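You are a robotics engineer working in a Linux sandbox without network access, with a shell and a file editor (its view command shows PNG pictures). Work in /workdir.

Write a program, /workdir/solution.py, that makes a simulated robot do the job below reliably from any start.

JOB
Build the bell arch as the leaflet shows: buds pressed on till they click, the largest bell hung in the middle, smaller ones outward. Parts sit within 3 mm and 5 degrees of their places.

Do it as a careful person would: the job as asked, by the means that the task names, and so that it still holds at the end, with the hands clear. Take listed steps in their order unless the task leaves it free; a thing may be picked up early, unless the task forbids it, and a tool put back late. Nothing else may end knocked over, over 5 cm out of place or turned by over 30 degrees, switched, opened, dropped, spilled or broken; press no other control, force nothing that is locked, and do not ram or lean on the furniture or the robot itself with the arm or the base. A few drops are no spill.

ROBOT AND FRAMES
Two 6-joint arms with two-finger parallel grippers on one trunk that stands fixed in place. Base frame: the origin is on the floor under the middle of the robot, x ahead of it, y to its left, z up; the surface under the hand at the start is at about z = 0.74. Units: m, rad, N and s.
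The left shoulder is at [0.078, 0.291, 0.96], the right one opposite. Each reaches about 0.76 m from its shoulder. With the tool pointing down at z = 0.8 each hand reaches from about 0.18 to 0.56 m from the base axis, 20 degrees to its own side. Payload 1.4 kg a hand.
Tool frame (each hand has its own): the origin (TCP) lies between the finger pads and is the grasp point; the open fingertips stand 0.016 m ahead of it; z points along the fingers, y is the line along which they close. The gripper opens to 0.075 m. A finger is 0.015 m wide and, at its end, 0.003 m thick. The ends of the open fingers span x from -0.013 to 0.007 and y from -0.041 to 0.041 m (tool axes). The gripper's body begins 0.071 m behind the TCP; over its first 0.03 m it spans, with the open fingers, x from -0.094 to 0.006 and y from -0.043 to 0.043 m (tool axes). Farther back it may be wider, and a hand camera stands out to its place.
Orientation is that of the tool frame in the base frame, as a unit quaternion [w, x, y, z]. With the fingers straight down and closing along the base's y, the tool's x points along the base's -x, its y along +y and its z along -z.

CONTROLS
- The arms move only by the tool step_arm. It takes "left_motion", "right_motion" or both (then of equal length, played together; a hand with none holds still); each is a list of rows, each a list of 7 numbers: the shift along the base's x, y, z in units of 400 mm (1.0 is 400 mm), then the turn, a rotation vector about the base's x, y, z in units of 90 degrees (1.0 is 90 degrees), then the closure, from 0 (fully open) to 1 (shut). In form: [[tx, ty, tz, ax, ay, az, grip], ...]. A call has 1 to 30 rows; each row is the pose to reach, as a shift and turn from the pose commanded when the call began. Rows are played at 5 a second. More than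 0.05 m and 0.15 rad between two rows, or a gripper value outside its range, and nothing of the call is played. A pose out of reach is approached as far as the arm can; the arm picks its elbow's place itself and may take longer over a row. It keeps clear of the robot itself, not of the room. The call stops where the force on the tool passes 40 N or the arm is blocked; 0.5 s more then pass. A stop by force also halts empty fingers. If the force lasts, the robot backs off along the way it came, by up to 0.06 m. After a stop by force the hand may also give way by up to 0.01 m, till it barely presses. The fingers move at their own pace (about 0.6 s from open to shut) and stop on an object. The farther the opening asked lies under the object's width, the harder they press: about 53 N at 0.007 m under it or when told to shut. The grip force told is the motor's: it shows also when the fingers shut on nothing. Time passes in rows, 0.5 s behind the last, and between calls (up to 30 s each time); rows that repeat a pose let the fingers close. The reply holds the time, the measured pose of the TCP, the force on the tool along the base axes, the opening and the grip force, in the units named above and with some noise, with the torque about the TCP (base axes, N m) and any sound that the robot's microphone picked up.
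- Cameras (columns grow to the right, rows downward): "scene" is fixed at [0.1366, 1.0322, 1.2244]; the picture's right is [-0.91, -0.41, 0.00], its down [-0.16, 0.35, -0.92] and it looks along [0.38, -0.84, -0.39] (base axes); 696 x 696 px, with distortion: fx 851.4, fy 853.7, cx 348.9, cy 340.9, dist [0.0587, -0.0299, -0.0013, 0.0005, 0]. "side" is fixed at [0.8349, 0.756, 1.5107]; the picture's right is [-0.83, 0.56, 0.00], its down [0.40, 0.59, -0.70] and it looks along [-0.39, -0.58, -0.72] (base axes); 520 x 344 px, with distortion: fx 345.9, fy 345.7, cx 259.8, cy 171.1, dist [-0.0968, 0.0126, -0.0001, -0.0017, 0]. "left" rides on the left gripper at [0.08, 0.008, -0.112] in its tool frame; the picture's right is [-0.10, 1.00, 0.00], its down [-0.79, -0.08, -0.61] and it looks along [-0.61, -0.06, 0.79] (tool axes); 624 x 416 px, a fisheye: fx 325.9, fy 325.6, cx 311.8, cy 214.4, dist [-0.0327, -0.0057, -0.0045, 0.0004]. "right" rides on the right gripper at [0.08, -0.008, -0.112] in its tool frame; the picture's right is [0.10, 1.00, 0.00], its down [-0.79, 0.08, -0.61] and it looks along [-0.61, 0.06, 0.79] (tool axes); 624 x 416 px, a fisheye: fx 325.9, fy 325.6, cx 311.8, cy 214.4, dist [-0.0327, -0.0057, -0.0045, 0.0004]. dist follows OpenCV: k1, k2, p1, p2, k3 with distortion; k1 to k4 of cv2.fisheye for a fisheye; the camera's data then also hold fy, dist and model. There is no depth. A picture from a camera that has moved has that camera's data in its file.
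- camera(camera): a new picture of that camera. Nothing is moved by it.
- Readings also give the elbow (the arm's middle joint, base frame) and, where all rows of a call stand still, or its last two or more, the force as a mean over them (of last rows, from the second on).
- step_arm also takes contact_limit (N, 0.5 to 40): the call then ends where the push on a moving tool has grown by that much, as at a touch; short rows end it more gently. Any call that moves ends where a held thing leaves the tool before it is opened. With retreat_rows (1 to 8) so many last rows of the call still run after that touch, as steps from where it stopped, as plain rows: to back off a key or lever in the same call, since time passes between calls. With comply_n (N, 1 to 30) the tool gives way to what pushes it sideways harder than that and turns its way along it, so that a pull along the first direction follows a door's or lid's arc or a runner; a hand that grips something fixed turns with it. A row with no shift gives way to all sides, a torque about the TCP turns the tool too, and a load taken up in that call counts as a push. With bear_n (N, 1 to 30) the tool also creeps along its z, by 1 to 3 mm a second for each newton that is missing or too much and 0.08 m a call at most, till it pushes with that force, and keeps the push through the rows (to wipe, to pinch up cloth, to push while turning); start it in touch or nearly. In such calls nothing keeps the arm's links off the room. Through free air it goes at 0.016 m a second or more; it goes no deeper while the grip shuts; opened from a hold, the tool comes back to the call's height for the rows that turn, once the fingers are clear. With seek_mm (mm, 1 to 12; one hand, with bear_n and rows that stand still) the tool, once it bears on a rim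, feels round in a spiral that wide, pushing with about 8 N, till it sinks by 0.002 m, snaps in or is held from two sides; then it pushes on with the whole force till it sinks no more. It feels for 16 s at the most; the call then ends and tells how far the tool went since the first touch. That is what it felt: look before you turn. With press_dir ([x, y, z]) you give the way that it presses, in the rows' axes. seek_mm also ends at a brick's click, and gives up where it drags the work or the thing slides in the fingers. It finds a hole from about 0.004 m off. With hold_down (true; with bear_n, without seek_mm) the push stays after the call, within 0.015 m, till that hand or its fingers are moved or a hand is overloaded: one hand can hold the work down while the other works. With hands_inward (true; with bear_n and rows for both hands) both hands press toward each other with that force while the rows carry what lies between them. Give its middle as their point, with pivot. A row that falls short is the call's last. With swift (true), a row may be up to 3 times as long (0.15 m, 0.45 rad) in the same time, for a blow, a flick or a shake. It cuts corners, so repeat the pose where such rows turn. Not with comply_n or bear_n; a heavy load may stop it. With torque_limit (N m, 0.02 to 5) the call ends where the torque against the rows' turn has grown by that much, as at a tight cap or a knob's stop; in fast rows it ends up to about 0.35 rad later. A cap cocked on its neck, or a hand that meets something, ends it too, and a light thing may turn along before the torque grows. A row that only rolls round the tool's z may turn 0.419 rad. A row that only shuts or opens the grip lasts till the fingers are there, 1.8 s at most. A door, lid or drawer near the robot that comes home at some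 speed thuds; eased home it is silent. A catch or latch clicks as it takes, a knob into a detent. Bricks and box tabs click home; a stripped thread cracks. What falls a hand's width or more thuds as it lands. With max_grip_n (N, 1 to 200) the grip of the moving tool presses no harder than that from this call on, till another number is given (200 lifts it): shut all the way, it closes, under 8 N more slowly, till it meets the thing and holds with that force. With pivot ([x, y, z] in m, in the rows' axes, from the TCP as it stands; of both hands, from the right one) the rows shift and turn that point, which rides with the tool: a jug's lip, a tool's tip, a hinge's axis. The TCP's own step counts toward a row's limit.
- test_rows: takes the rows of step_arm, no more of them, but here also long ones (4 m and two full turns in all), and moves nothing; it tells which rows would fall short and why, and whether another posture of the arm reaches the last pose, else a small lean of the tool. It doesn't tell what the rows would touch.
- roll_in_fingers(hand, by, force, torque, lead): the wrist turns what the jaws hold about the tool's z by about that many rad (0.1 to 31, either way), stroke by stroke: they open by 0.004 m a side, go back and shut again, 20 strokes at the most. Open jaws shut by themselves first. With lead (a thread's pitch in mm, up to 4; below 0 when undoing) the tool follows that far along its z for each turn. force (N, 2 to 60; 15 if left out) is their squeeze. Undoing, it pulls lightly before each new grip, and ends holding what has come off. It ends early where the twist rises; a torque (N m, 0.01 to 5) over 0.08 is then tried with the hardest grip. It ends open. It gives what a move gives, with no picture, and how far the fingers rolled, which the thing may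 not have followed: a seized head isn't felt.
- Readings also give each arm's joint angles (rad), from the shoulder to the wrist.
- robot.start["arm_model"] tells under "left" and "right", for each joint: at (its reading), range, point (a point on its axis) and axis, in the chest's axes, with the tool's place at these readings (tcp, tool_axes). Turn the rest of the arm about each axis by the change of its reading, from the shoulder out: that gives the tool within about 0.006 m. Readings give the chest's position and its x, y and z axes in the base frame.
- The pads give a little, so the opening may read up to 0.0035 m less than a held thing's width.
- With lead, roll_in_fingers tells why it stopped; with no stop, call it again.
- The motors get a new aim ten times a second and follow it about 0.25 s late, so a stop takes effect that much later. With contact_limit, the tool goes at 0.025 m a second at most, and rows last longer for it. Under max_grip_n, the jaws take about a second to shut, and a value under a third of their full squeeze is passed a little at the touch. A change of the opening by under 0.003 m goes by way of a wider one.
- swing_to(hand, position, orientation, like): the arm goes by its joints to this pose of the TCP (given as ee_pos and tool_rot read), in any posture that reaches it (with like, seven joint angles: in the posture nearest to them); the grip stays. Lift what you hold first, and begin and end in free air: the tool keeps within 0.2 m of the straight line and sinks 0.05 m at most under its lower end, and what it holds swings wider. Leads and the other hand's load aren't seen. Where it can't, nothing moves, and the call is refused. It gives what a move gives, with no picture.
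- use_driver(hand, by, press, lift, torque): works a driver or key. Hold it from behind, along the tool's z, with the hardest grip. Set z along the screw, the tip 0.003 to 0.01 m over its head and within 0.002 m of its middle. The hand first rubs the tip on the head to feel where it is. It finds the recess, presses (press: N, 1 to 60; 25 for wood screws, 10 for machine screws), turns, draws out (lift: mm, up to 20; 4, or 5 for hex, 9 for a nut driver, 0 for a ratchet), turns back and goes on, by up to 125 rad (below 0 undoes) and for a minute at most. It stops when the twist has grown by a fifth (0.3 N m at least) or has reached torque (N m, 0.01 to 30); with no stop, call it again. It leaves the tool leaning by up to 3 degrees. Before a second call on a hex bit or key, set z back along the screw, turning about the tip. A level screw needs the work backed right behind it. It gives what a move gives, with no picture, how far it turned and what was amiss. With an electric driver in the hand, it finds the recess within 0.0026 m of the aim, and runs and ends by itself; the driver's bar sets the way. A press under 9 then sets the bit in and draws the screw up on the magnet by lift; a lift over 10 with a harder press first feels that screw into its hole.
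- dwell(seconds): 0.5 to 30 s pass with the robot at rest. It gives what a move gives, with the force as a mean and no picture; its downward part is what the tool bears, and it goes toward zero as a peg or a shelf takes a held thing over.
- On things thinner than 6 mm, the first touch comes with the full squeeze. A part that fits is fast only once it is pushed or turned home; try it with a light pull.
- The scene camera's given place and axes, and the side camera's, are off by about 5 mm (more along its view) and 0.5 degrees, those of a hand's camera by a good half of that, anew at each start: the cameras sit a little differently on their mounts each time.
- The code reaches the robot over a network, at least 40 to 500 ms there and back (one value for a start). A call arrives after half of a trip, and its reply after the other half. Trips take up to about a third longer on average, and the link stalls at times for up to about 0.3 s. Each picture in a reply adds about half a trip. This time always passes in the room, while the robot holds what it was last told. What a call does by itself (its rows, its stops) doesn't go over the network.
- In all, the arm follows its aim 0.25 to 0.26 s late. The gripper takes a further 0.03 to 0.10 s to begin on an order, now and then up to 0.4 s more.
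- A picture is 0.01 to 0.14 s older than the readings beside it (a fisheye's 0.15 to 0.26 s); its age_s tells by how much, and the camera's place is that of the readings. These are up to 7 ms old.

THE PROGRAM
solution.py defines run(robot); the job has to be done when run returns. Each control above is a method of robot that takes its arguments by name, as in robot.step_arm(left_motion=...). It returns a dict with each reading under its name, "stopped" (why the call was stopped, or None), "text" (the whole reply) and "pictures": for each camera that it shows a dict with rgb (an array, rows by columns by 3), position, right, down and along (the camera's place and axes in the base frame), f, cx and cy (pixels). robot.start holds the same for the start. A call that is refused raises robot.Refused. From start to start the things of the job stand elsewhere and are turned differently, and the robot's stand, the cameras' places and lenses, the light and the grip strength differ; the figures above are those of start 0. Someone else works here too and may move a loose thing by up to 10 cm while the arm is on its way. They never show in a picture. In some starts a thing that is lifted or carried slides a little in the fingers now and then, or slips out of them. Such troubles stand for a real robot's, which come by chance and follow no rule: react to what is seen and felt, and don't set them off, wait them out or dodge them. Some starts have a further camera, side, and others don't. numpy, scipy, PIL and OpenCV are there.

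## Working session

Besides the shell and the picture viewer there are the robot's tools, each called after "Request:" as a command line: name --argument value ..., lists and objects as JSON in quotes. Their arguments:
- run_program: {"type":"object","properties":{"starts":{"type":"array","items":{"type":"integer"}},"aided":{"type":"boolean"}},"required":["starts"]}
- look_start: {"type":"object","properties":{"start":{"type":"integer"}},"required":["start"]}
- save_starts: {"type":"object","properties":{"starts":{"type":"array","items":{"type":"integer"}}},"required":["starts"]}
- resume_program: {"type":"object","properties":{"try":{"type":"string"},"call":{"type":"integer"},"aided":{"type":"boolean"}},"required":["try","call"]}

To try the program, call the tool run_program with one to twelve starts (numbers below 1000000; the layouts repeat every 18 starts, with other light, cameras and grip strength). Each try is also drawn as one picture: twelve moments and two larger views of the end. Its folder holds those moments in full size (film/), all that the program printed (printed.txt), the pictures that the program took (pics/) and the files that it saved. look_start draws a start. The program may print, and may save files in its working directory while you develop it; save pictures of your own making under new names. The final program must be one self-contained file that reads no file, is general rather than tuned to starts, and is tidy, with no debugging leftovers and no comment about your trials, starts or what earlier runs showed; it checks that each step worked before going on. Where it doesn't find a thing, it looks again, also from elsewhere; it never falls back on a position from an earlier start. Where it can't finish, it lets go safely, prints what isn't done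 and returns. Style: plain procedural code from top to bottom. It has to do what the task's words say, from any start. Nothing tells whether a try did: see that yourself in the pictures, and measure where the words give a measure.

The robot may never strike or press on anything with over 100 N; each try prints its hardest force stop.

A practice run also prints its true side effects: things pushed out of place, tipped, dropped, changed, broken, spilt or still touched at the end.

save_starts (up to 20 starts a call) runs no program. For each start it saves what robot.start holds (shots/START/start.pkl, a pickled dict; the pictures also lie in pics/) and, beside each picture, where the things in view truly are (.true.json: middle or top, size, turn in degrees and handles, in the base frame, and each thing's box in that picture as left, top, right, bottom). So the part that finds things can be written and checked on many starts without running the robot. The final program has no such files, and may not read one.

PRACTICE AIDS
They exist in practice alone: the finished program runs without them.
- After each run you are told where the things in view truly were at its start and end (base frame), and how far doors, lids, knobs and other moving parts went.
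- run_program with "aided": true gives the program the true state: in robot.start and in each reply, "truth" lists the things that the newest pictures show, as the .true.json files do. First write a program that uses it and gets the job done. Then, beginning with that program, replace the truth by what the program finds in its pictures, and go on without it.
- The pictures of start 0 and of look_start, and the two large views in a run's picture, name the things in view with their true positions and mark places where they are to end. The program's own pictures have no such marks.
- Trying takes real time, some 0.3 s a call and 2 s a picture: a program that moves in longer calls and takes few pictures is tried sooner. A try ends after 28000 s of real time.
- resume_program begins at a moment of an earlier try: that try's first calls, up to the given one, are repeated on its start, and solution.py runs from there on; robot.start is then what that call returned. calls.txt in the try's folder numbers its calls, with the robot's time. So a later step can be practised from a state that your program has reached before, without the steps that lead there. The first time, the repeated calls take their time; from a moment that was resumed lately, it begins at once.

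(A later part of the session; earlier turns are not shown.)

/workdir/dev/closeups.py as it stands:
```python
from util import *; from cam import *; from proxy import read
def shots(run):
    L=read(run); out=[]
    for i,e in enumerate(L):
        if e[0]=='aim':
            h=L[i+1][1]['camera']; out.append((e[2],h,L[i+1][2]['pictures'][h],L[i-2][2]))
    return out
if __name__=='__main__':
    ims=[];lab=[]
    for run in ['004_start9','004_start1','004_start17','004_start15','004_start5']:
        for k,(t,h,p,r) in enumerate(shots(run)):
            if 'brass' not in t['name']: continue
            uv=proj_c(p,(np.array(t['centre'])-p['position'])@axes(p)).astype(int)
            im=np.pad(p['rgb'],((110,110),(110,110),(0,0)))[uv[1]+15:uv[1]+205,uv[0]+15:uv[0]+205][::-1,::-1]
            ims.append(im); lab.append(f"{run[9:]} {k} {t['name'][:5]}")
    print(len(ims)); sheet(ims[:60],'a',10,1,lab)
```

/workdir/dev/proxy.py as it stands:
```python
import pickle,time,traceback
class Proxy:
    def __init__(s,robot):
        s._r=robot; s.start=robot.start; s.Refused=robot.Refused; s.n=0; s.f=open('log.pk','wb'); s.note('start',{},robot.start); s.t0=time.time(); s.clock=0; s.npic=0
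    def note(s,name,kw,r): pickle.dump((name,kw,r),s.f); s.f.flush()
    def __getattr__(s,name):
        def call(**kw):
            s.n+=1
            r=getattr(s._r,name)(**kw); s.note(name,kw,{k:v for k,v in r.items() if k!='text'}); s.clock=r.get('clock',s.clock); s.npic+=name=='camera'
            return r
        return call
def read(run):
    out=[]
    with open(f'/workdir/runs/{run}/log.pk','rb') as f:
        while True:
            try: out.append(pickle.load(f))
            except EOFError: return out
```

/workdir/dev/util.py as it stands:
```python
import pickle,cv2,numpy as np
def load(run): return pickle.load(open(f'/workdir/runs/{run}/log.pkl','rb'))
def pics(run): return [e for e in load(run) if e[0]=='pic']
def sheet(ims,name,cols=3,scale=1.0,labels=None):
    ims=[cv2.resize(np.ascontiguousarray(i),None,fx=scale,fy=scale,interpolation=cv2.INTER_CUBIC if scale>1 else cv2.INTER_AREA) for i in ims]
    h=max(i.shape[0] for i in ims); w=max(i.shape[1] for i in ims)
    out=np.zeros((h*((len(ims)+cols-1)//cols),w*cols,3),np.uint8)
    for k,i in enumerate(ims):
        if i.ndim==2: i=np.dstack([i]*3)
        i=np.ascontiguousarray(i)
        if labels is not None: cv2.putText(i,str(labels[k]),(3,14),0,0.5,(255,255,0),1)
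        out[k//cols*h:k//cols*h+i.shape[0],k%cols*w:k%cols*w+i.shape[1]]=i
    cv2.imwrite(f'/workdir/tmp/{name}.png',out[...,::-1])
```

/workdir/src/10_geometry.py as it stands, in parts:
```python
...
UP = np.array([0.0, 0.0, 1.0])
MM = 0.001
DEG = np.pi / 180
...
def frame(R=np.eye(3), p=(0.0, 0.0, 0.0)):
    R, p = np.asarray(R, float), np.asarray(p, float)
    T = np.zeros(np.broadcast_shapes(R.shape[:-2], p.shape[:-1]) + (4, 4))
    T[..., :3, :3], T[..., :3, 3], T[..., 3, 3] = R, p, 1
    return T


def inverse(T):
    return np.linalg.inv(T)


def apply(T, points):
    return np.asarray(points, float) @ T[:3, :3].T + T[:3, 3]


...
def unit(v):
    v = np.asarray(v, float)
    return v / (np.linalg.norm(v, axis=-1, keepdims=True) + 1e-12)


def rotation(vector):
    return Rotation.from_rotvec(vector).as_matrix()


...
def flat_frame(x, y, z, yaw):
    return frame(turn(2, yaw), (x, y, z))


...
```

View /workdir/tmp/a.png

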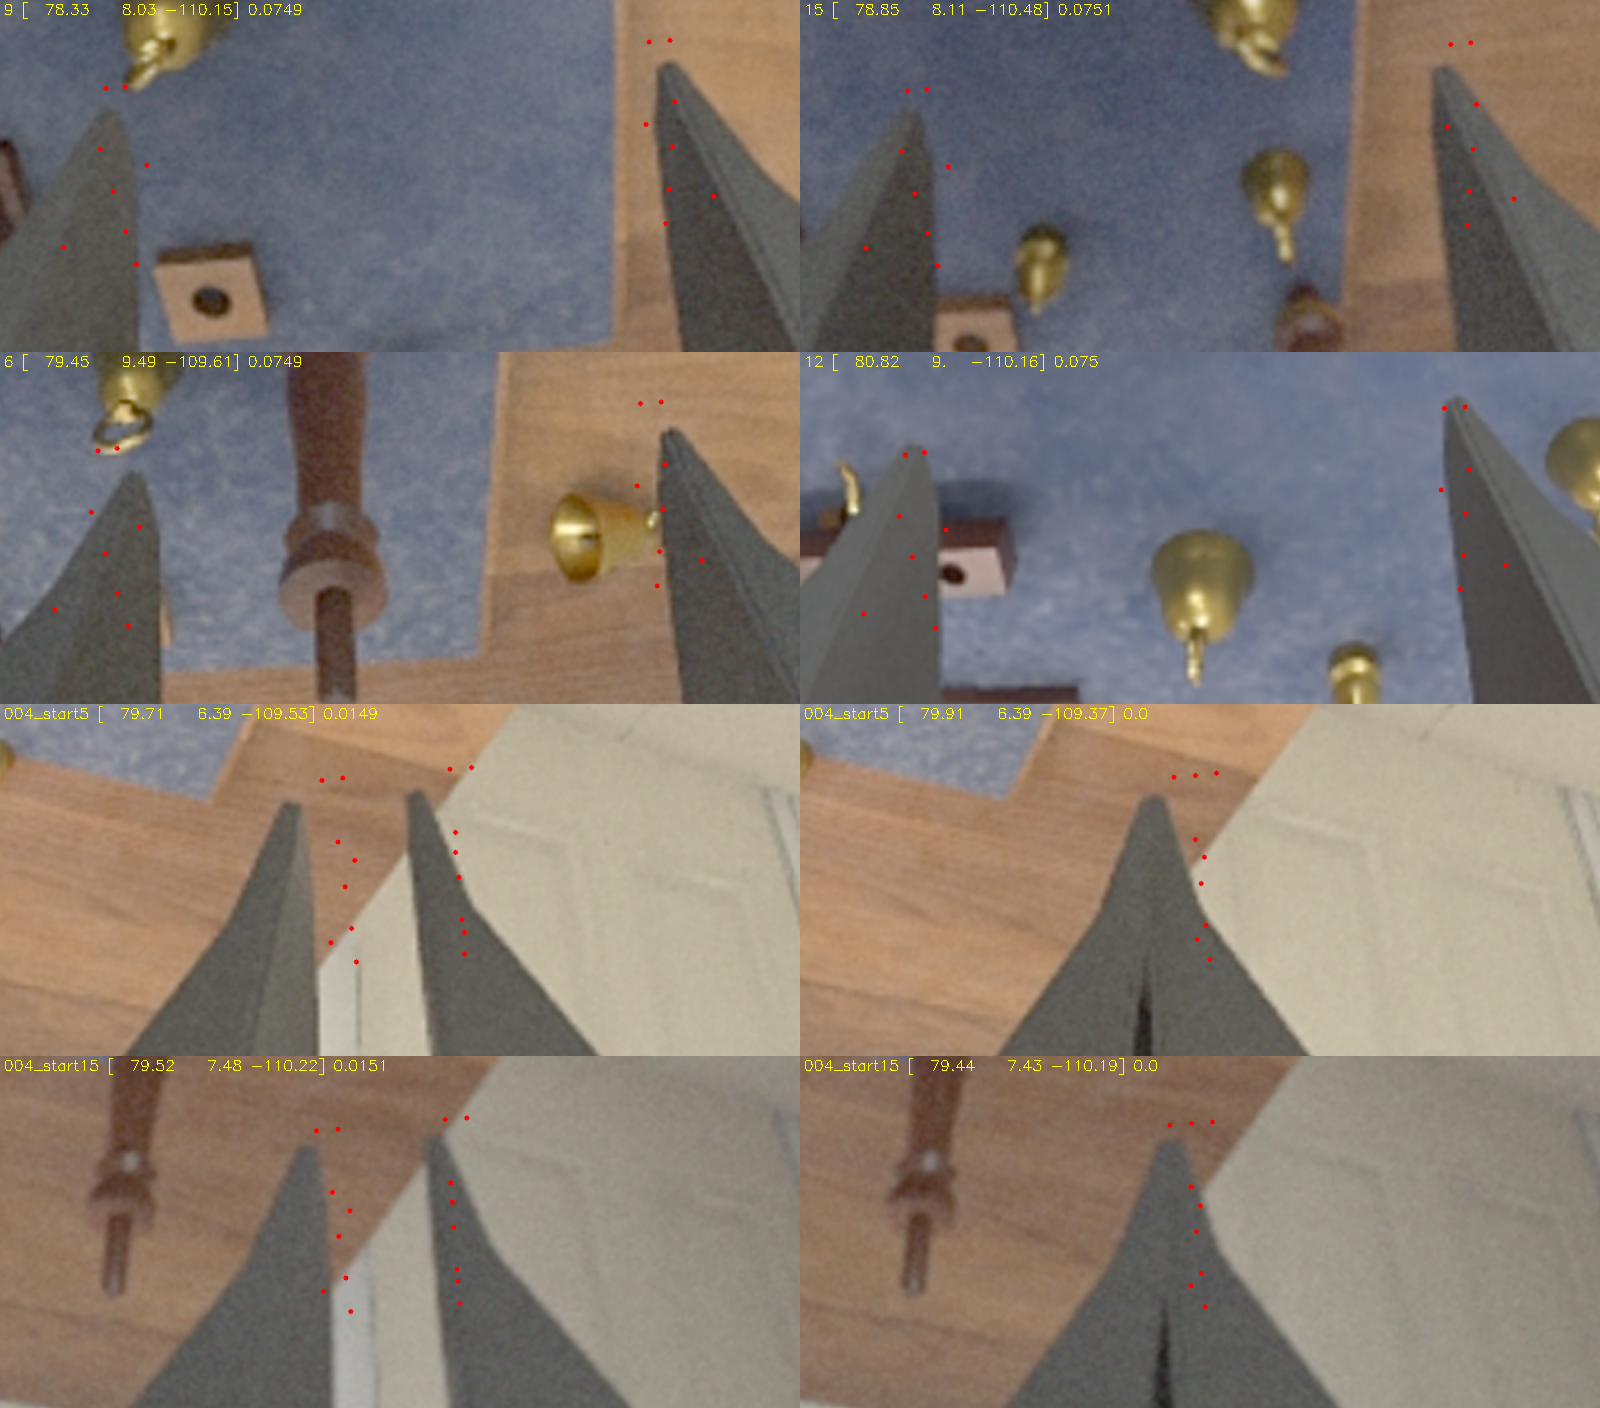

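```bash
cd /workdir && cat > src/20_shapes.py <<'E'


# ---------------------------------------------------------------- shapes of the parts (in mm)
# A shape lists the edges that a camera can see of it and a grid of the space that it fills.
# Long things have y along their length and x away from the viewer; turned things have z as their axis.

WOOD, BRASS, FELT, DARK, GREY, CREASE = range(6)
X_AXIS, Y_AXIS = np.eye(3)[:2]


def along(points, step=1.0):
    """Points spaced along a polyline, with its direction at each."""
    points = np.asarray(points, float)
    spots, ways = [], []
    for a, b in zip(points[:-1], points[1:]):
        count = max(int(round(np.linalg.norm(b - a) / step)), 1)
        spots.append(a + (np.arange(count)[:, None] + 0.5) / count * (b - a))
        ways.append(np.tile(unit(b - a), (count, 1)))
    return np.vstack(spots), np.vstack(ways)


def edge(spots, ways, face_a, face_b, stuff, inner=CREASE, outward=None):
    """An edge between two faces. stuff lies inside it where it is an outline, inner where both faces show."""
    outward = np.add(face_a, face_b) if outward is None else outward
    columns = [np.broadcast_to(c, (len(spots), np.shape(c)[-1])) for c in (spots, ways, face_a, face_b, outward, [stuff, inner])]
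    return {"edges": np.hstack(columns)}


def circle(radius, count):
    angle = np.arange(count) * 2 * np.pi / count
    out = np.c_[np.cos(angle), np.sin(angle), np.zeros(count)]
    return radius * out, out, np.cross(UP, out)


def lathe(profile, stuff):
    """A turned body from its (radius, height) corners."""
    profile = np.array(profile, float)
    spots, ways = along(profile, 0.8)
    normals = unit(np.diff(profile, axis=0)[:, ::-1] * [1, -1])
    pieces = [{"cones": np.c_[spots, ways[:, 1], -ways[:, 0], np.full(len(spots), stuff)],
               "fills": [lambda p, grow: (np.hypot(p[..., 0], p[..., 1]) < np.interp(p[..., 2], *profile[1:-1, ::-1].T) + grow)
                         & (np.abs(p[..., 2] - profile[[0, -1], 1].mean()) < np.ptp(profile[:, 1]) / 2 + grow)]}]
    for (radius, height), a, b in zip(profile[1:-1], normals[:-1], normals[1:]):
        if a[0] * b[1] - a[1] * b[0] > 0:
            ring, out, way = circle(radius, int(7 * radius) + 6)
            pieces.append(edge(ring + height * UP, way, a[0] * out + a[1] * UP, b[0] * out + b[1] * UP, stuff,
                               CREASE if a @ b < 0.5 and stuff == WOOD else -1))
    return pieces


def wire(points, radius):
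    spots, ways = along(points, 0.8)
    return [{"wires": np.c_[spots, ways, np.full(len(spots), radius)],
             "balls": np.c_[spots, np.full(len(spots), radius)]}]


def slab(front, back, top, bottom):
    """A wooden slab between two values of x, with a flat underside and an upper outline of (y, z) corners."""
    top = np.array(top, float)
    corners = np.vstack([[top[0, 0], bottom], top, [top[-1, 0], bottom], [top[0, 0], bottom]])
    normals = np.c_[np.zeros(len(corners) - 1), unit(np.diff(corners, axis=0)[:, ::-1] * [-1, 1])]
    pieces = [{"fills": [lambda p, grow: (np.abs(p[..., 0] - (front + back) / 2) < (back - front) / 2 + grow)
                         & (np.abs(p[..., 1] - top[[0, -1], 0].mean()) < np.ptp(top[:, 0]) / 2 + grow)
                         & (p[..., 2] > bottom - 0.6) & (p[..., 2] < np.interp(p[..., 1], *top.T) + grow)]}]
    for k, normal in enumerate(normals):
        for x, face in ((front, -X_AXIS), (back, X_AXIS)):
            pieces.append(edge(*along([(x, *corners[k]), (x, *corners[k + 1])], 1.5), face, normal, WOOD))
        if normal @ normals[k - 1] < 0.3:
            pieces.append(edge(*along([(front, *corners[k]), (back, *corners[k])]), normal, normals[k - 1], WOOD))
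    return pieces


def block(x, y, length_x, length_y, bottom, top):
    return slab(x - length_x / 2, x + length_x / 2, [(y - length_y / 2, top), (y + length_y / 2, top)], bottom)


def hole(centre, radius):
    ring, out, way = circle(radius, 48)
    return [edge(ring + centre, way, UP, UP, DARK, DARK, out)]


def build(pieces, grid=True):
    shape = {}
    for key, width, lengths in (("edges", 17, [0, 1, 2]), ("cones", 5, [0, 1]), ("wires", 7, [0, 1, 2, 6])):
        shape[key] = np.vstack([np.zeros((0, width))] + [piece[key] for piece in pieces if key in piece])
        shape[key][:, lengths] *= MM
    if grid:
        spots = np.vstack([shape["edges"][:, :3], shape["wires"][:, :3]]) / MM
        low, high = np.floor(spots.min(0)) - 4, np.ceil(spots.max(0)) + 4
        cell = 1.0 if np.prod(high - low) < 3e6 else 2.0
        cells = np.stack(np.meshgrid(*[np.arange(a, b + 1, cell, dtype=np.float32) for a, b in zip(low, high)], indexing="ij"), -1)
        filled = np.zeros(cells.shape[:3], np.uint8)
        for level, grow in ((1, 1.5), (2, -0.9 * cell)):
            for piece in pieces:
                for fill in piece.get("fills", []):
                    filled[fill(cells, grow)] = level
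                for ball in piece.get("balls", []):
                    near = tuple(slice(max(c - 4, 0), c + 5) for c in np.round((ball[:3] - low) / cell).astype(int))
                    filled[near][np.linalg.norm(cells[near] - ball[:3], axis=-1) < ball[3] + grow] = level
        shape.update(grid=filled, low=low * MM, high=high * MM, cell=cell * MM)
    return shape


def bell_pieces(radius, height):
    body = height - BELL_HEAD
    skirt = [(radius * r, body * z) for r, z in BELL_SKIRT]
    ring = circle(RING_RADIUS, 36)[0][:, [2, 0, 1]] + (height - RING_RADIUS - RING_WIRE) * UP
    return (lathe([(0, 0)] + skirt + [(BELL_NECK, body), (BELL_NECK, body + 3.5), (0, body + 3.5)], BRASS)
            + wire(np.vstack([ring, ring[:1]]), RING_WIRE))


def post_pieces():
    pieces = lathe(POST_PROFILE, WOOD)
    for height, outward in ((POST_BAND[0], -UP), (POST_BAND[1], UP)):
        ring, out, way = circle(POST_PROFILE[4][0], 80)
        pieces.append(edge(ring + height * UP, way, out, out, BRASS, BRASS, outward))
    return pieces


def plinth_pieces():
    return (block(0, 0, 100, 390, 0, PLINTH_STEP) + block(0, 0, *PLINTH_TOP, PLINTH_STEP, 35)
            + [piece for side in (-1, 1) for piece in hole((SOCKET_X, side * SPAN, 35), SOCKET_RADIUS)])


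def lintel_pieces():
    crest = [(-y, z) for y, z in CREST[::-1]] + CREST[1:]
    pieces = block(0, 0, BAR[0], 370, 0, BAR[1]) + slab(*CREST_X, crest, BAR[1])
    for side in (-1, 1):
        pieces += hole((0, side * SPAN, BAR[1]), BORE_RADIUS)
    for k in range(-3, 4):
        pieces += wire([(x, k * HOOK_PITCH, z) for x, z in HOOK], HOOK_WIRE)
    return pieces


def board_pieces():
    x, y = FELT_HALF
    corners = np.array([(-x, -y, 0), (x, -y, 0), (x, y, 0), (-x, y, 0), (-x, -y, 0)])
    spots, ways = along(corners, 2.0)
    pieces = [edge(spots, ways, UP, UP, FELT, FELT, np.cross(ways, UP))]
    for side in (-1, 1):
        pieces += block(CUP[0], side * CUP[1], CUP[2], CUP[2], 0, CUP[3]) + hole((CUP[0], side * CUP[1], CUP[3]), CUP[4])
    return pieces


def finger_pieces(side):
    """One finger, its inner face at y = 0."""
    pieces = []
    for points, outward in ((FINGER_OUTER, (0.3, 1, 0.6)), (FINGER_INNER, (0, -1, 0.3))):
        spots, ways = along(np.array(points) * [1, side, 1])
        pieces.append(edge(spots, ways, X_AXIS, -X_AXIS, GREY, GREY, np.array(outward) * [1, side, 1]))
    heights, thick = np.array(FINGER_OUTER)[::-1, [2, 1]].T
    depths, back = np.array(FINGER_INNER)[::-1, [2, 0]].T
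    pieces.append({"fills": [lambda p, grow: (side * p[..., 1] > -grow) & (side * p[..., 1] < np.interp(p[..., 2], heights, thick) + grow)
                             & (p[..., 0] < 6.5 + grow) & (p[..., 0] > np.interp(p[..., 2], depths, back) - grow) & (p[..., 2] < 16 + grow)]})
    return pieces


def make_shapes():
    shapes = {kind: build(bell_pieces(*size)) for kind, size in BELLS.items()}
    shapes.update(post=build(post_pieces()), bud=build(lathe(BUD_PROFILE, BRASS)), plinth=build(plinth_pieces()),
                  lintel=build(lintel_pieces()), board=build(board_pieces()),
                  finger_a=build(finger_pieces(1)), finger_b=build(finger_pieces(-1)))
    return shapes
E
cat > src/15_sizes.py <<'E'


# ---------------------------------------------------------------- sizes of the kit (in mm)

BELLS = {"large": (21.5, 61), "medium": (18, 55.3), "small": (15, 50), "tiny": (12, 45)}
BELL_SKIRT = [(1, 0), (0.93, 0.1), (0.8, 0.28), (0.68, 0.55), (0.6, 0.78), (0.45, 0.92)]
BELL_HEAD, BELL_NECK, RING_RADIUS, RING_WIRE = 24.0, 3.3, 9.2, 1.8
BUD_PROFILE = [(0, 0), (11, 0), (11, 11.5), (7, 14.5), (9.8, 20), (8.5, 26), (3.5, 34), (0.6, 41), (0, 41)]
POST_PROFILE = [(0, 0), (6, 0), (7, 1.5), (7, 20), (14.6, 20), (14.6, 29), (10, 34), (12.3, 44), (13, 57), (11.3, 85), (9, 121),
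                (12.5, 126), (8.5, 131), (14, 141), (14, 146), (5, 146), (5, 178), (4, 179), (0, 179)]
POST_BAND = (21.0, 28.0)
PLINTH_STEP, PLINTH_TOP, SOCKET_X, SOCKET_RADIUS, SPAN = 12.0, (88.0, 378.0), 20.0, 8.0, 165.0
BAR, BORE_RADIUS, CREST_X = (22.0, 22.0), 6.0, (-4.0, 4.0)
CREST = [(0, 64), (12, 58), (30, 51), (45, 45), (62, 45), (80, 41), (95, 35), (112, 35), (126, 31), (132, 26)]
HOOK, HOOK_PITCH, HOOK_WIRE = [(-11, 11), (-31, 11), (-39, 6), (-48.5, 13)], 42.0, 1.6
FELT_HALF, CUP = (155.0, 425.0), (110.0, 265.0, 44.0, 13.0, 8.5)
FINGER_OUTER = [(6, 0, 15.5), (6, 2, 15), (6.5, 8, -8), (6.5, 26, -42), (6.5, 26, -56)]
FINGER_INNER = [(6, 0, 15.5), (-3, 0, 15), (-13, 0, 3), (-40, 0, -20), (-65, 0, -38), (-92, 0, -48)]
E
cat > src/40_fit.py <<'E'


# ---------------------------------------------------------------- pictures and fitting shapes to them

def project(lens, points):
    """Pixels of points given in a camera's own frame."""
    x, y, z = np.moveaxis(points, -1, 0)
    k = lens["dist"]
    if lens["model"] == "fisheye":
        radius = np.hypot(x, y) + 1e-12
        angle = np.minimum(np.arctan2(radius, z), 1.4)
        scale = angle * np.polyval([k[3], k[2], k[1], k[0], 1], angle ** 2) / radius
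        u, v = scale * x, scale * y
    else:
        z = np.maximum(z, np.hypot(x, y) + 1e-9)
        x, y = x / z, y / z
        square = x * x + y * y
        scale = np.polyval([k[4], k[1], k[0], 1], square)
        u = x * scale + 2 * k[2] * x * y + k[3] * (square + 2 * x * x)
        v = y * scale + k[2] * (square + 2 * y * y) + 2 * k[3] * x * y
    return np.stack([lens["f"] * u + lens["cx"], lens["fy"] * v + lens["cy"]], -1)


def camera_pose(picture):
    u, _, v = np.linalg.svd(np.array([picture["right"], picture["down"], picture["along"]]).T)
    return frame(u @ v, picture["position"])


def sigmoid(x):
    return 0.5 + 0.5 * np.tanh(x / 2)


def make_view(picture, cast=(1.0, 1.0, 1.0)):
    """A picture with maps of how much each pixel looks like brass, felt and wood."""
    rgb = picture["rgb"].astype(np.float32) / np.float32(cast)
    logs = np.log(cv2.GaussianBlur(rgb, (0, 0), 0.9) + 4)
    red, yellow = logs[..., 0] - logs[..., 1], logs[..., 1] - logs[..., 2]
    brass = sigmoid((yellow - 1.1 * red - 0.16) / 0.05) * sigmoid((yellow - 0.2) / 0.05)
    felt = sigmoid((0.06 - red - yellow) / 0.05)
    wood = sigmoid((red - 0.07) / 0.03) * (1 - brass)
    rows, columns = np.indices(red.shape)
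    usable = np.zeros(red.shape, bool)
    usable[3:-3, 3:-3] = True
    if picture["model"] == "fisheye":
        usable &= (np.hypot(columns - picture["cx"], rows - picture["cy"]) < 0.97 * picture["f"]) & (rows < picture["cy"] + 0.28 * picture["f"])
    return {"lens": {key: picture[key] for key in ("f", "fy", "cx", "cy", "dist", "model")}, "T": camera_pose(picture),
            "rgb": cv2.GaussianBlur(rgb, (0, 0), 0.5), "stuff": np.dstack([wood, brass, felt]), "usable": usable, "own": []}


def in_picture(view, pixels):
    height, width = view["usable"].shape
    u, v = np.moveaxis(np.round(pixels).astype(int), -1, 0)
    return view["usable"][np.clip(v, 0, height - 1), np.clip(u, 0, width - 1)]


def sample(image, pixels):
    pixels = pixels.astype(np.float32)
    return cv2.remap(image, pixels[..., 0], pixels[..., 1], cv2.INTER_LINEAR, borderMode=cv2.BORDER_REPLICATE)


def outline(shape, eye):
    """Edge points of a shape as seen from eye, their outward normals and what lies inside them."""
    edges = shape["edges"]
    ray = edges[:, :3] - eye
    front_a, front_b = (ray * edges[:, 6:9]).sum(1) < 0, (ray * edges[:, 9:12]).sum(1) < 0
    stuff = np.where(front_a != front_b, edges[:, 15], np.where(front_a, edges[:, 16], -1))
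    edges, ray = edges[stuff >= 0], ray[stuff >= 0]
    normal = unit(np.cross(edges[:, 3:6], ray))
    parts = [(edges[:, :3], normal * np.sign((normal * edges[:, 12:15]).sum(1, keepdims=True) + 1e-12), stuff[stuff >= 0])]
    radius, height, out, up, stuff = shape["cones"].T
    cosine = (out * radius + up * (height - eye[2])) / (out * np.hypot(eye[0], eye[1]) + 1e-12)
    seen = np.abs(cosine) < 1
    wires = shape["wires"]
    across = np.cross(wires[:, 3:6], unit(wires[:, :3] - eye))
    broad = np.linalg.norm(across, axis=1) > 0.35
    for side in (-1, 1):
        angle = np.arctan2(eye[1], eye[0]) + side * np.arccos(cosine[seen])
        way = np.c_[np.cos(angle), np.sin(angle)]
        parts.append((np.c_[way * radius[seen, None], height[seen]], np.c_[way * out[seen, None], up[seen]], stuff[seen]))
        normal = side * unit(across[broad])
        parts.append((wires[broad, :3] + normal * wires[broad, 6:], normal, np.full(len(normal), BRASS)))
    points, normals, stuff = (np.concatenate(column) for column in zip(*parts))
    return points, normals, stuff.astype(int)


def hidden(points, shape, T, level):
    """Which points (camera frame) lie behind a shape at T: behind its core for level 2, or near it for level 1."""
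    back = inverse(T)
    start = apply(back, points)
    length = np.linalg.norm(points, axis=1)
    way = (back[:3, 3] - start) / length[:, None] + 1e-9
    a, b = (shape["low"] - start) / way, (shape["high"] - start) / way
    enter, leave = np.maximum(np.minimum(a, b).max(1), 0.003 if level == 1 else 0.0015), np.minimum(np.maximum(a, b).min(1), length)
    result = leave > enter
    if result.any():
        steps = enter[result, None] + (leave - enter)[result, None] * np.linspace(0, 1, 40) ** 1.3
        cells = np.round((start[result, None] + steps[..., None] * way[result, None] - shape["low"]) / shape["cell"]).astype(int)
        result[result] = shape["grid"][tuple(np.moveaxis(np.clip(cells, 0, np.array(shape["grid"].shape) - 1), -1, 0))].max(1) >= level
    return result


def visible_outline(view, shape, T, screens, spacing=3.0):
    """Evenly spaced outline points of a shape at T (camera frame) that the picture shows."""
    points, normals, stuff = outline(shape, inverse(T)[:3, 3])
    points, normals = apply(T, points), normals @ T[:3, :3].T
    pixels = project(view["lens"], points)
    keep = np.flatnonzero(in_picture(view, pixels) & (points[:, 2] > 0.02))
    if "grid" in shape:
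        keep = keep[~hidden(points[keep], shape, T, 2)]
    cell = np.c_[pixels[keep] // spacing, normals[keep, :2] > 0] @ [1, 1e3, 1e6, 2e6]
    keep = keep[np.sort(np.unique(cell, return_index=True)[1])]
    for other, place in screens:
        keep = keep[~hidden(points[keep], other, place, 1)]
    return points[keep], normals[keep], stuff[keep], pixels[keep]


def measure(view, shape, T, screens, reach, spacing=3.0):
    """Search the picture across each outline point, up to reach pixels, for edges of the right kind."""
    points, normals, stuff, pixels = visible_outline(view, shape, T, screens, spacing)
    if len(points) < 4:
        return None
    way = unit(project(view["lens"], points + 1e-5 * np.cross(normals, unit(points))) - pixels)
    across = way[:, ::-1] * [1, -1]
    gain = ((project(view["lens"], points + 1e-5 * normals) - pixels) * across).sum(1, keepdims=True) / 1e-5
    across, gain = across * np.sign(gain), np.abs(gain)
    steps = np.arange(-int(reach) - 3, int(reach) + 4)
    line = pixels[:, None] + steps[:, None] * across[:, None]
    rgb = sum(sample(view["rgb"], line + shift * way[:, None]) for shift in (-1.2, 0, 1.2)) / 3
    change = rgb[:, 3:-1] - rgb[:, 1:-3]
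    mean = cv2.blur(rgb, (7, 1))[:, 2:-2] + 10
    level = np.linalg.norm(mean, axis=-1)
    light = (change * mean).sum(-1) / level ** 2
    hue = np.linalg.norm(change - light[..., None] * mean, axis=-1) / level
    contrast = np.hypot(light, 2.5 * hue)
    kinds = sample(view["stuff"], line)
    inside, outside = np.maximum(kinds[:, :-4], kinds[:, 1:-3]), kinds[:, 4:]
    gates = [inside[..., WOOD] * (1 - 0.3 * outside[..., WOOD]), inside[..., BRASS] * (1 - 0.8 * outside[..., BRASS]),
             inside[..., FELT] * (1 - outside[..., FELT]), light > 0,
             (1 - inside[..., WOOD]) * (1 - inside[..., BRASS]) * np.where(light > 0, 1, 0.4), 0.6 * inside[..., WOOD] * outside[..., WOOD]]
    gate = np.stack(gates)[stuff, np.arange(len(stuff))]
    before, here, after = contrast[:, :-2], contrast[:, 1:-1], contrast[:, 2:]
    strength = (here >= before) * (here > after) * here ** 2 / (here ** 2 + 0.12 ** 2) * (0.1 + 0.9 * gate[:, 1:-1])
    strength *= in_picture(view, line[:, 3:-3])
    offset = steps[3:-3] + 0.5 * (before - after) / np.minimum(before - 2 * here + after, -1e-6)
    best = np.argsort(-strength, axis=1)[:, :5]
    return {"offset": np.take_along_axis(offset, best, 1), "strength": np.take_along_axis(strength, best, 1), "stuff": stuff,
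            "slope": gain * np.c_[normals, np.cross(points, normals)], "pixels": pixels, "across": across, "points": points}


def support(found, shift, width):
    """How well the edges that were found agree with the outline shifted by so many pixels."""
    return found["strength"] * np.exp(-0.5 * np.minimum(((found["offset"] - shift[..., None]) / width) ** 2, 60))


def fit(targets, place, spread, start=None, reaches=(10, 4, 2), guesses=0, spacing=3.0):
    """Find the numbers x for which the shapes, at place(x) in their cameras' frames, lie on the pictures' edges.

    targets lists (view, shape, screens), and spread says how far from zero each number is expected to lie.
    Returns x, the share of the outline that was matched, the number of outline points and x's uncertainty.
    """
    spread = np.asarray(spread, float)
    x = np.zeros(len(spread)) if start is None else np.array(start, float)
    result = {"x": x, "match": 0.0, "count": 0, "doubt": spread}
    for stage, reach in enumerate(reaches):
        poses = np.array(place(x))
        moves = np.array([place(x + step) for step in np.diag(spread * 1e-3)]) @ inverse(poses)
        twists = np.concatenate([moves[..., :3, 3], moves[..., [2, 0, 1], [1, 2, 0]]], -1) * 1e3
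        seen = [(k, measure(view, shape, poses[k], screens, reach, spacing)) for k, (view, shape, screens) in enumerate(targets)]
        seen = [(k, m) for k, m in seen if m is not None]
        if not seen:
            return dict(result, match=0.0, count=0)
        slope = np.vstack([m["slope"] @ twists[:, k].T for k, m in seen])
        found = {key: np.concatenate([m[key] for _, m in seen]) for key in ("offset", "strength", "stuff")}
        here, step, width = x / spread, np.zeros(len(x)), max(reach / 2.5, 0.8)
        if guesses and stage == 0:
            trials = np.random.default_rng(0).normal(size=(guesses, len(x)))
            trials *= np.minimum(1, 0.6 * reach / np.sqrt(((trials @ slope.T) ** 2).mean(1) + 1e-9))[:, None]
            trials[0] = 0
            width = max(reach / 5, 1.0)
            merit = np.log(0.1 + support(found, trials @ slope.T, width).sum(-1)).sum(1) - 0.5 * ((here + trials) ** 2).sum(1)
            step = trials[np.argmax(merit)]
        for width in np.geomspace(width, max(reach / 6, 0.7), 8):
            weights = support(found, slope @ step, width)
            total = weights.sum(1)
            trust = total / (total + 0.15) / (0.5 + 0.5 * width ** 2)
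            aim = (weights * found["offset"]).sum(1) / (total + 1e-30)
            stiffness = slope.T @ (trust[:, None] * slope) + np.eye(len(x))
            step = np.linalg.solve(stiffness, slope.T @ (trust * aim) - here)
        x = x + step * spread
        matched = support(found, slope @ step, 1.0).max(1)[found["stuff"] != CREASE]
        result = {"x": x, "match": float(matched.mean()) if len(matched) else 0.0, "count": len(matched),
                  "doubt": spread * np.sqrt(np.diag(np.linalg.inv(stiffness)))}
    return result


def nudged(T, x, pivot=(0.0, 0.0, 0.0)):
    """T shifted by x[:3] and turned by x[3:6] about its own point pivot, along the axes that T is given in."""
    R, centre = rotation(x[3:6]), apply(T, pivot)
    return frame(R @ T[:3, :3], centre + x[:3] + R @ (T[:3, 3] - centre))
E
cat > dev/lib.py <<'E'
import glob,os,sys,time,pickle
os.environ.setdefault('OMP_NUM_THREADS','1')
sys.path.insert(0,'/workdir/dev')
for _f in sorted(glob.glob('/workdir/src/*.py')): exec(compile(open(_f).read(),_f,'exec'))
from util import sheet
from proxy import read
np.set_printoptions(precision=2,suppress=True,linewidth=170)
COL=[(0,255,0),(0,255,255),(255,255,0),(255,0,255),(255,128,0),(120,120,255)]
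def draw(view,items,K=2,crop=None,flip=True):
    im=cv2.resize((255*(view['rgb'].clip(0,255)/255.)**0.75).astype(np.uint8),None,fx=K,fy=K,interpolation=cv2.INTER_CUBIC); allp=[]
    for shape,T,screens in items:
        P,N,st,px=visible_outline(view,shape,T,screens); allp.append(px)
        for u,s in zip(px,st): cv2.circle(im,tuple(int(v) for v in (u+0.5)*K),0 if K<3 else 1,COL[s],-1)
    if crop:
        p=allp[0]; c=((p.min(0)+p.max(0))/2*K).astype(int) if len(p) else np.array([300,200])*K
        im=np.pad(im,((crop,crop),(crop,crop),(0,0)))[c[1]+crop//2:c[1]+crop//2+crop,c[0]+crop//2:c[0]+crop//2+crop]
    return im[::-1,::-1] if flip and view['lens']['model']=='fisheye' else im
def kind_of(name): return [k for k in ('large','medium','small','tiny','bud','post','lintel','plinth','board','leaflet') if k in name][0]
E
cd dev && cat > t1.py <<'E'
from lib import *
from closeups import shots
t=time.time(); SH=make_shapes(); print(time.time()-t)
ims=[];lab=[];data=[]
for run in ['004_start9','004_start1','004_start17','004_start15','004_start5']:
    for k,(t,h,p,r) in enumerate(shots(run)):
        kind=kind_of(t['name'])
        if kind in('plinth','lintel') or t['tilt']>1: continue
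        v=make_view(p); Tw=flat_frame(*t['centre'][:2],t['foot_top_z'][0],t['yaw']*DEG); Ci=inverse(v['T']); t0=time.time()
        c=(0,0,t['size'][2]/2)
        place=lambda x:[Ci@nudged(Tw,x,c)]
        res=fit([(v,SH[kind],[])],place,[.006,.006,.006,.04,.04,.1],reaches=(30,12,5,3,2),guesses=400)
        data.append((kind,p,place(res['x'])[0],res['match']))
        if kind!='post': ims.append(draw(v,[(SH[kind],place(res['x'])[0],[])],1.5 and 2,270)); lab.append(f"{kind} {res['match']:.2f} {time.time()-t0:.2f}")
        else: print(round(res['match'],2),end=' ')
sheet(ims,'a',7,1,lab); pickle.dump(data,open('../tmp/close.pkl','wb'))
E
python3 t1.py
```

```text
0.49443650245666504
0.57 0.53 0.5 0.37 0.54 0.36 0.52 0.36 0.56 0.42 0.46 0.42 0.6 0.42 0.6 0.41 0.6 0.42 0.54 0.38 
```

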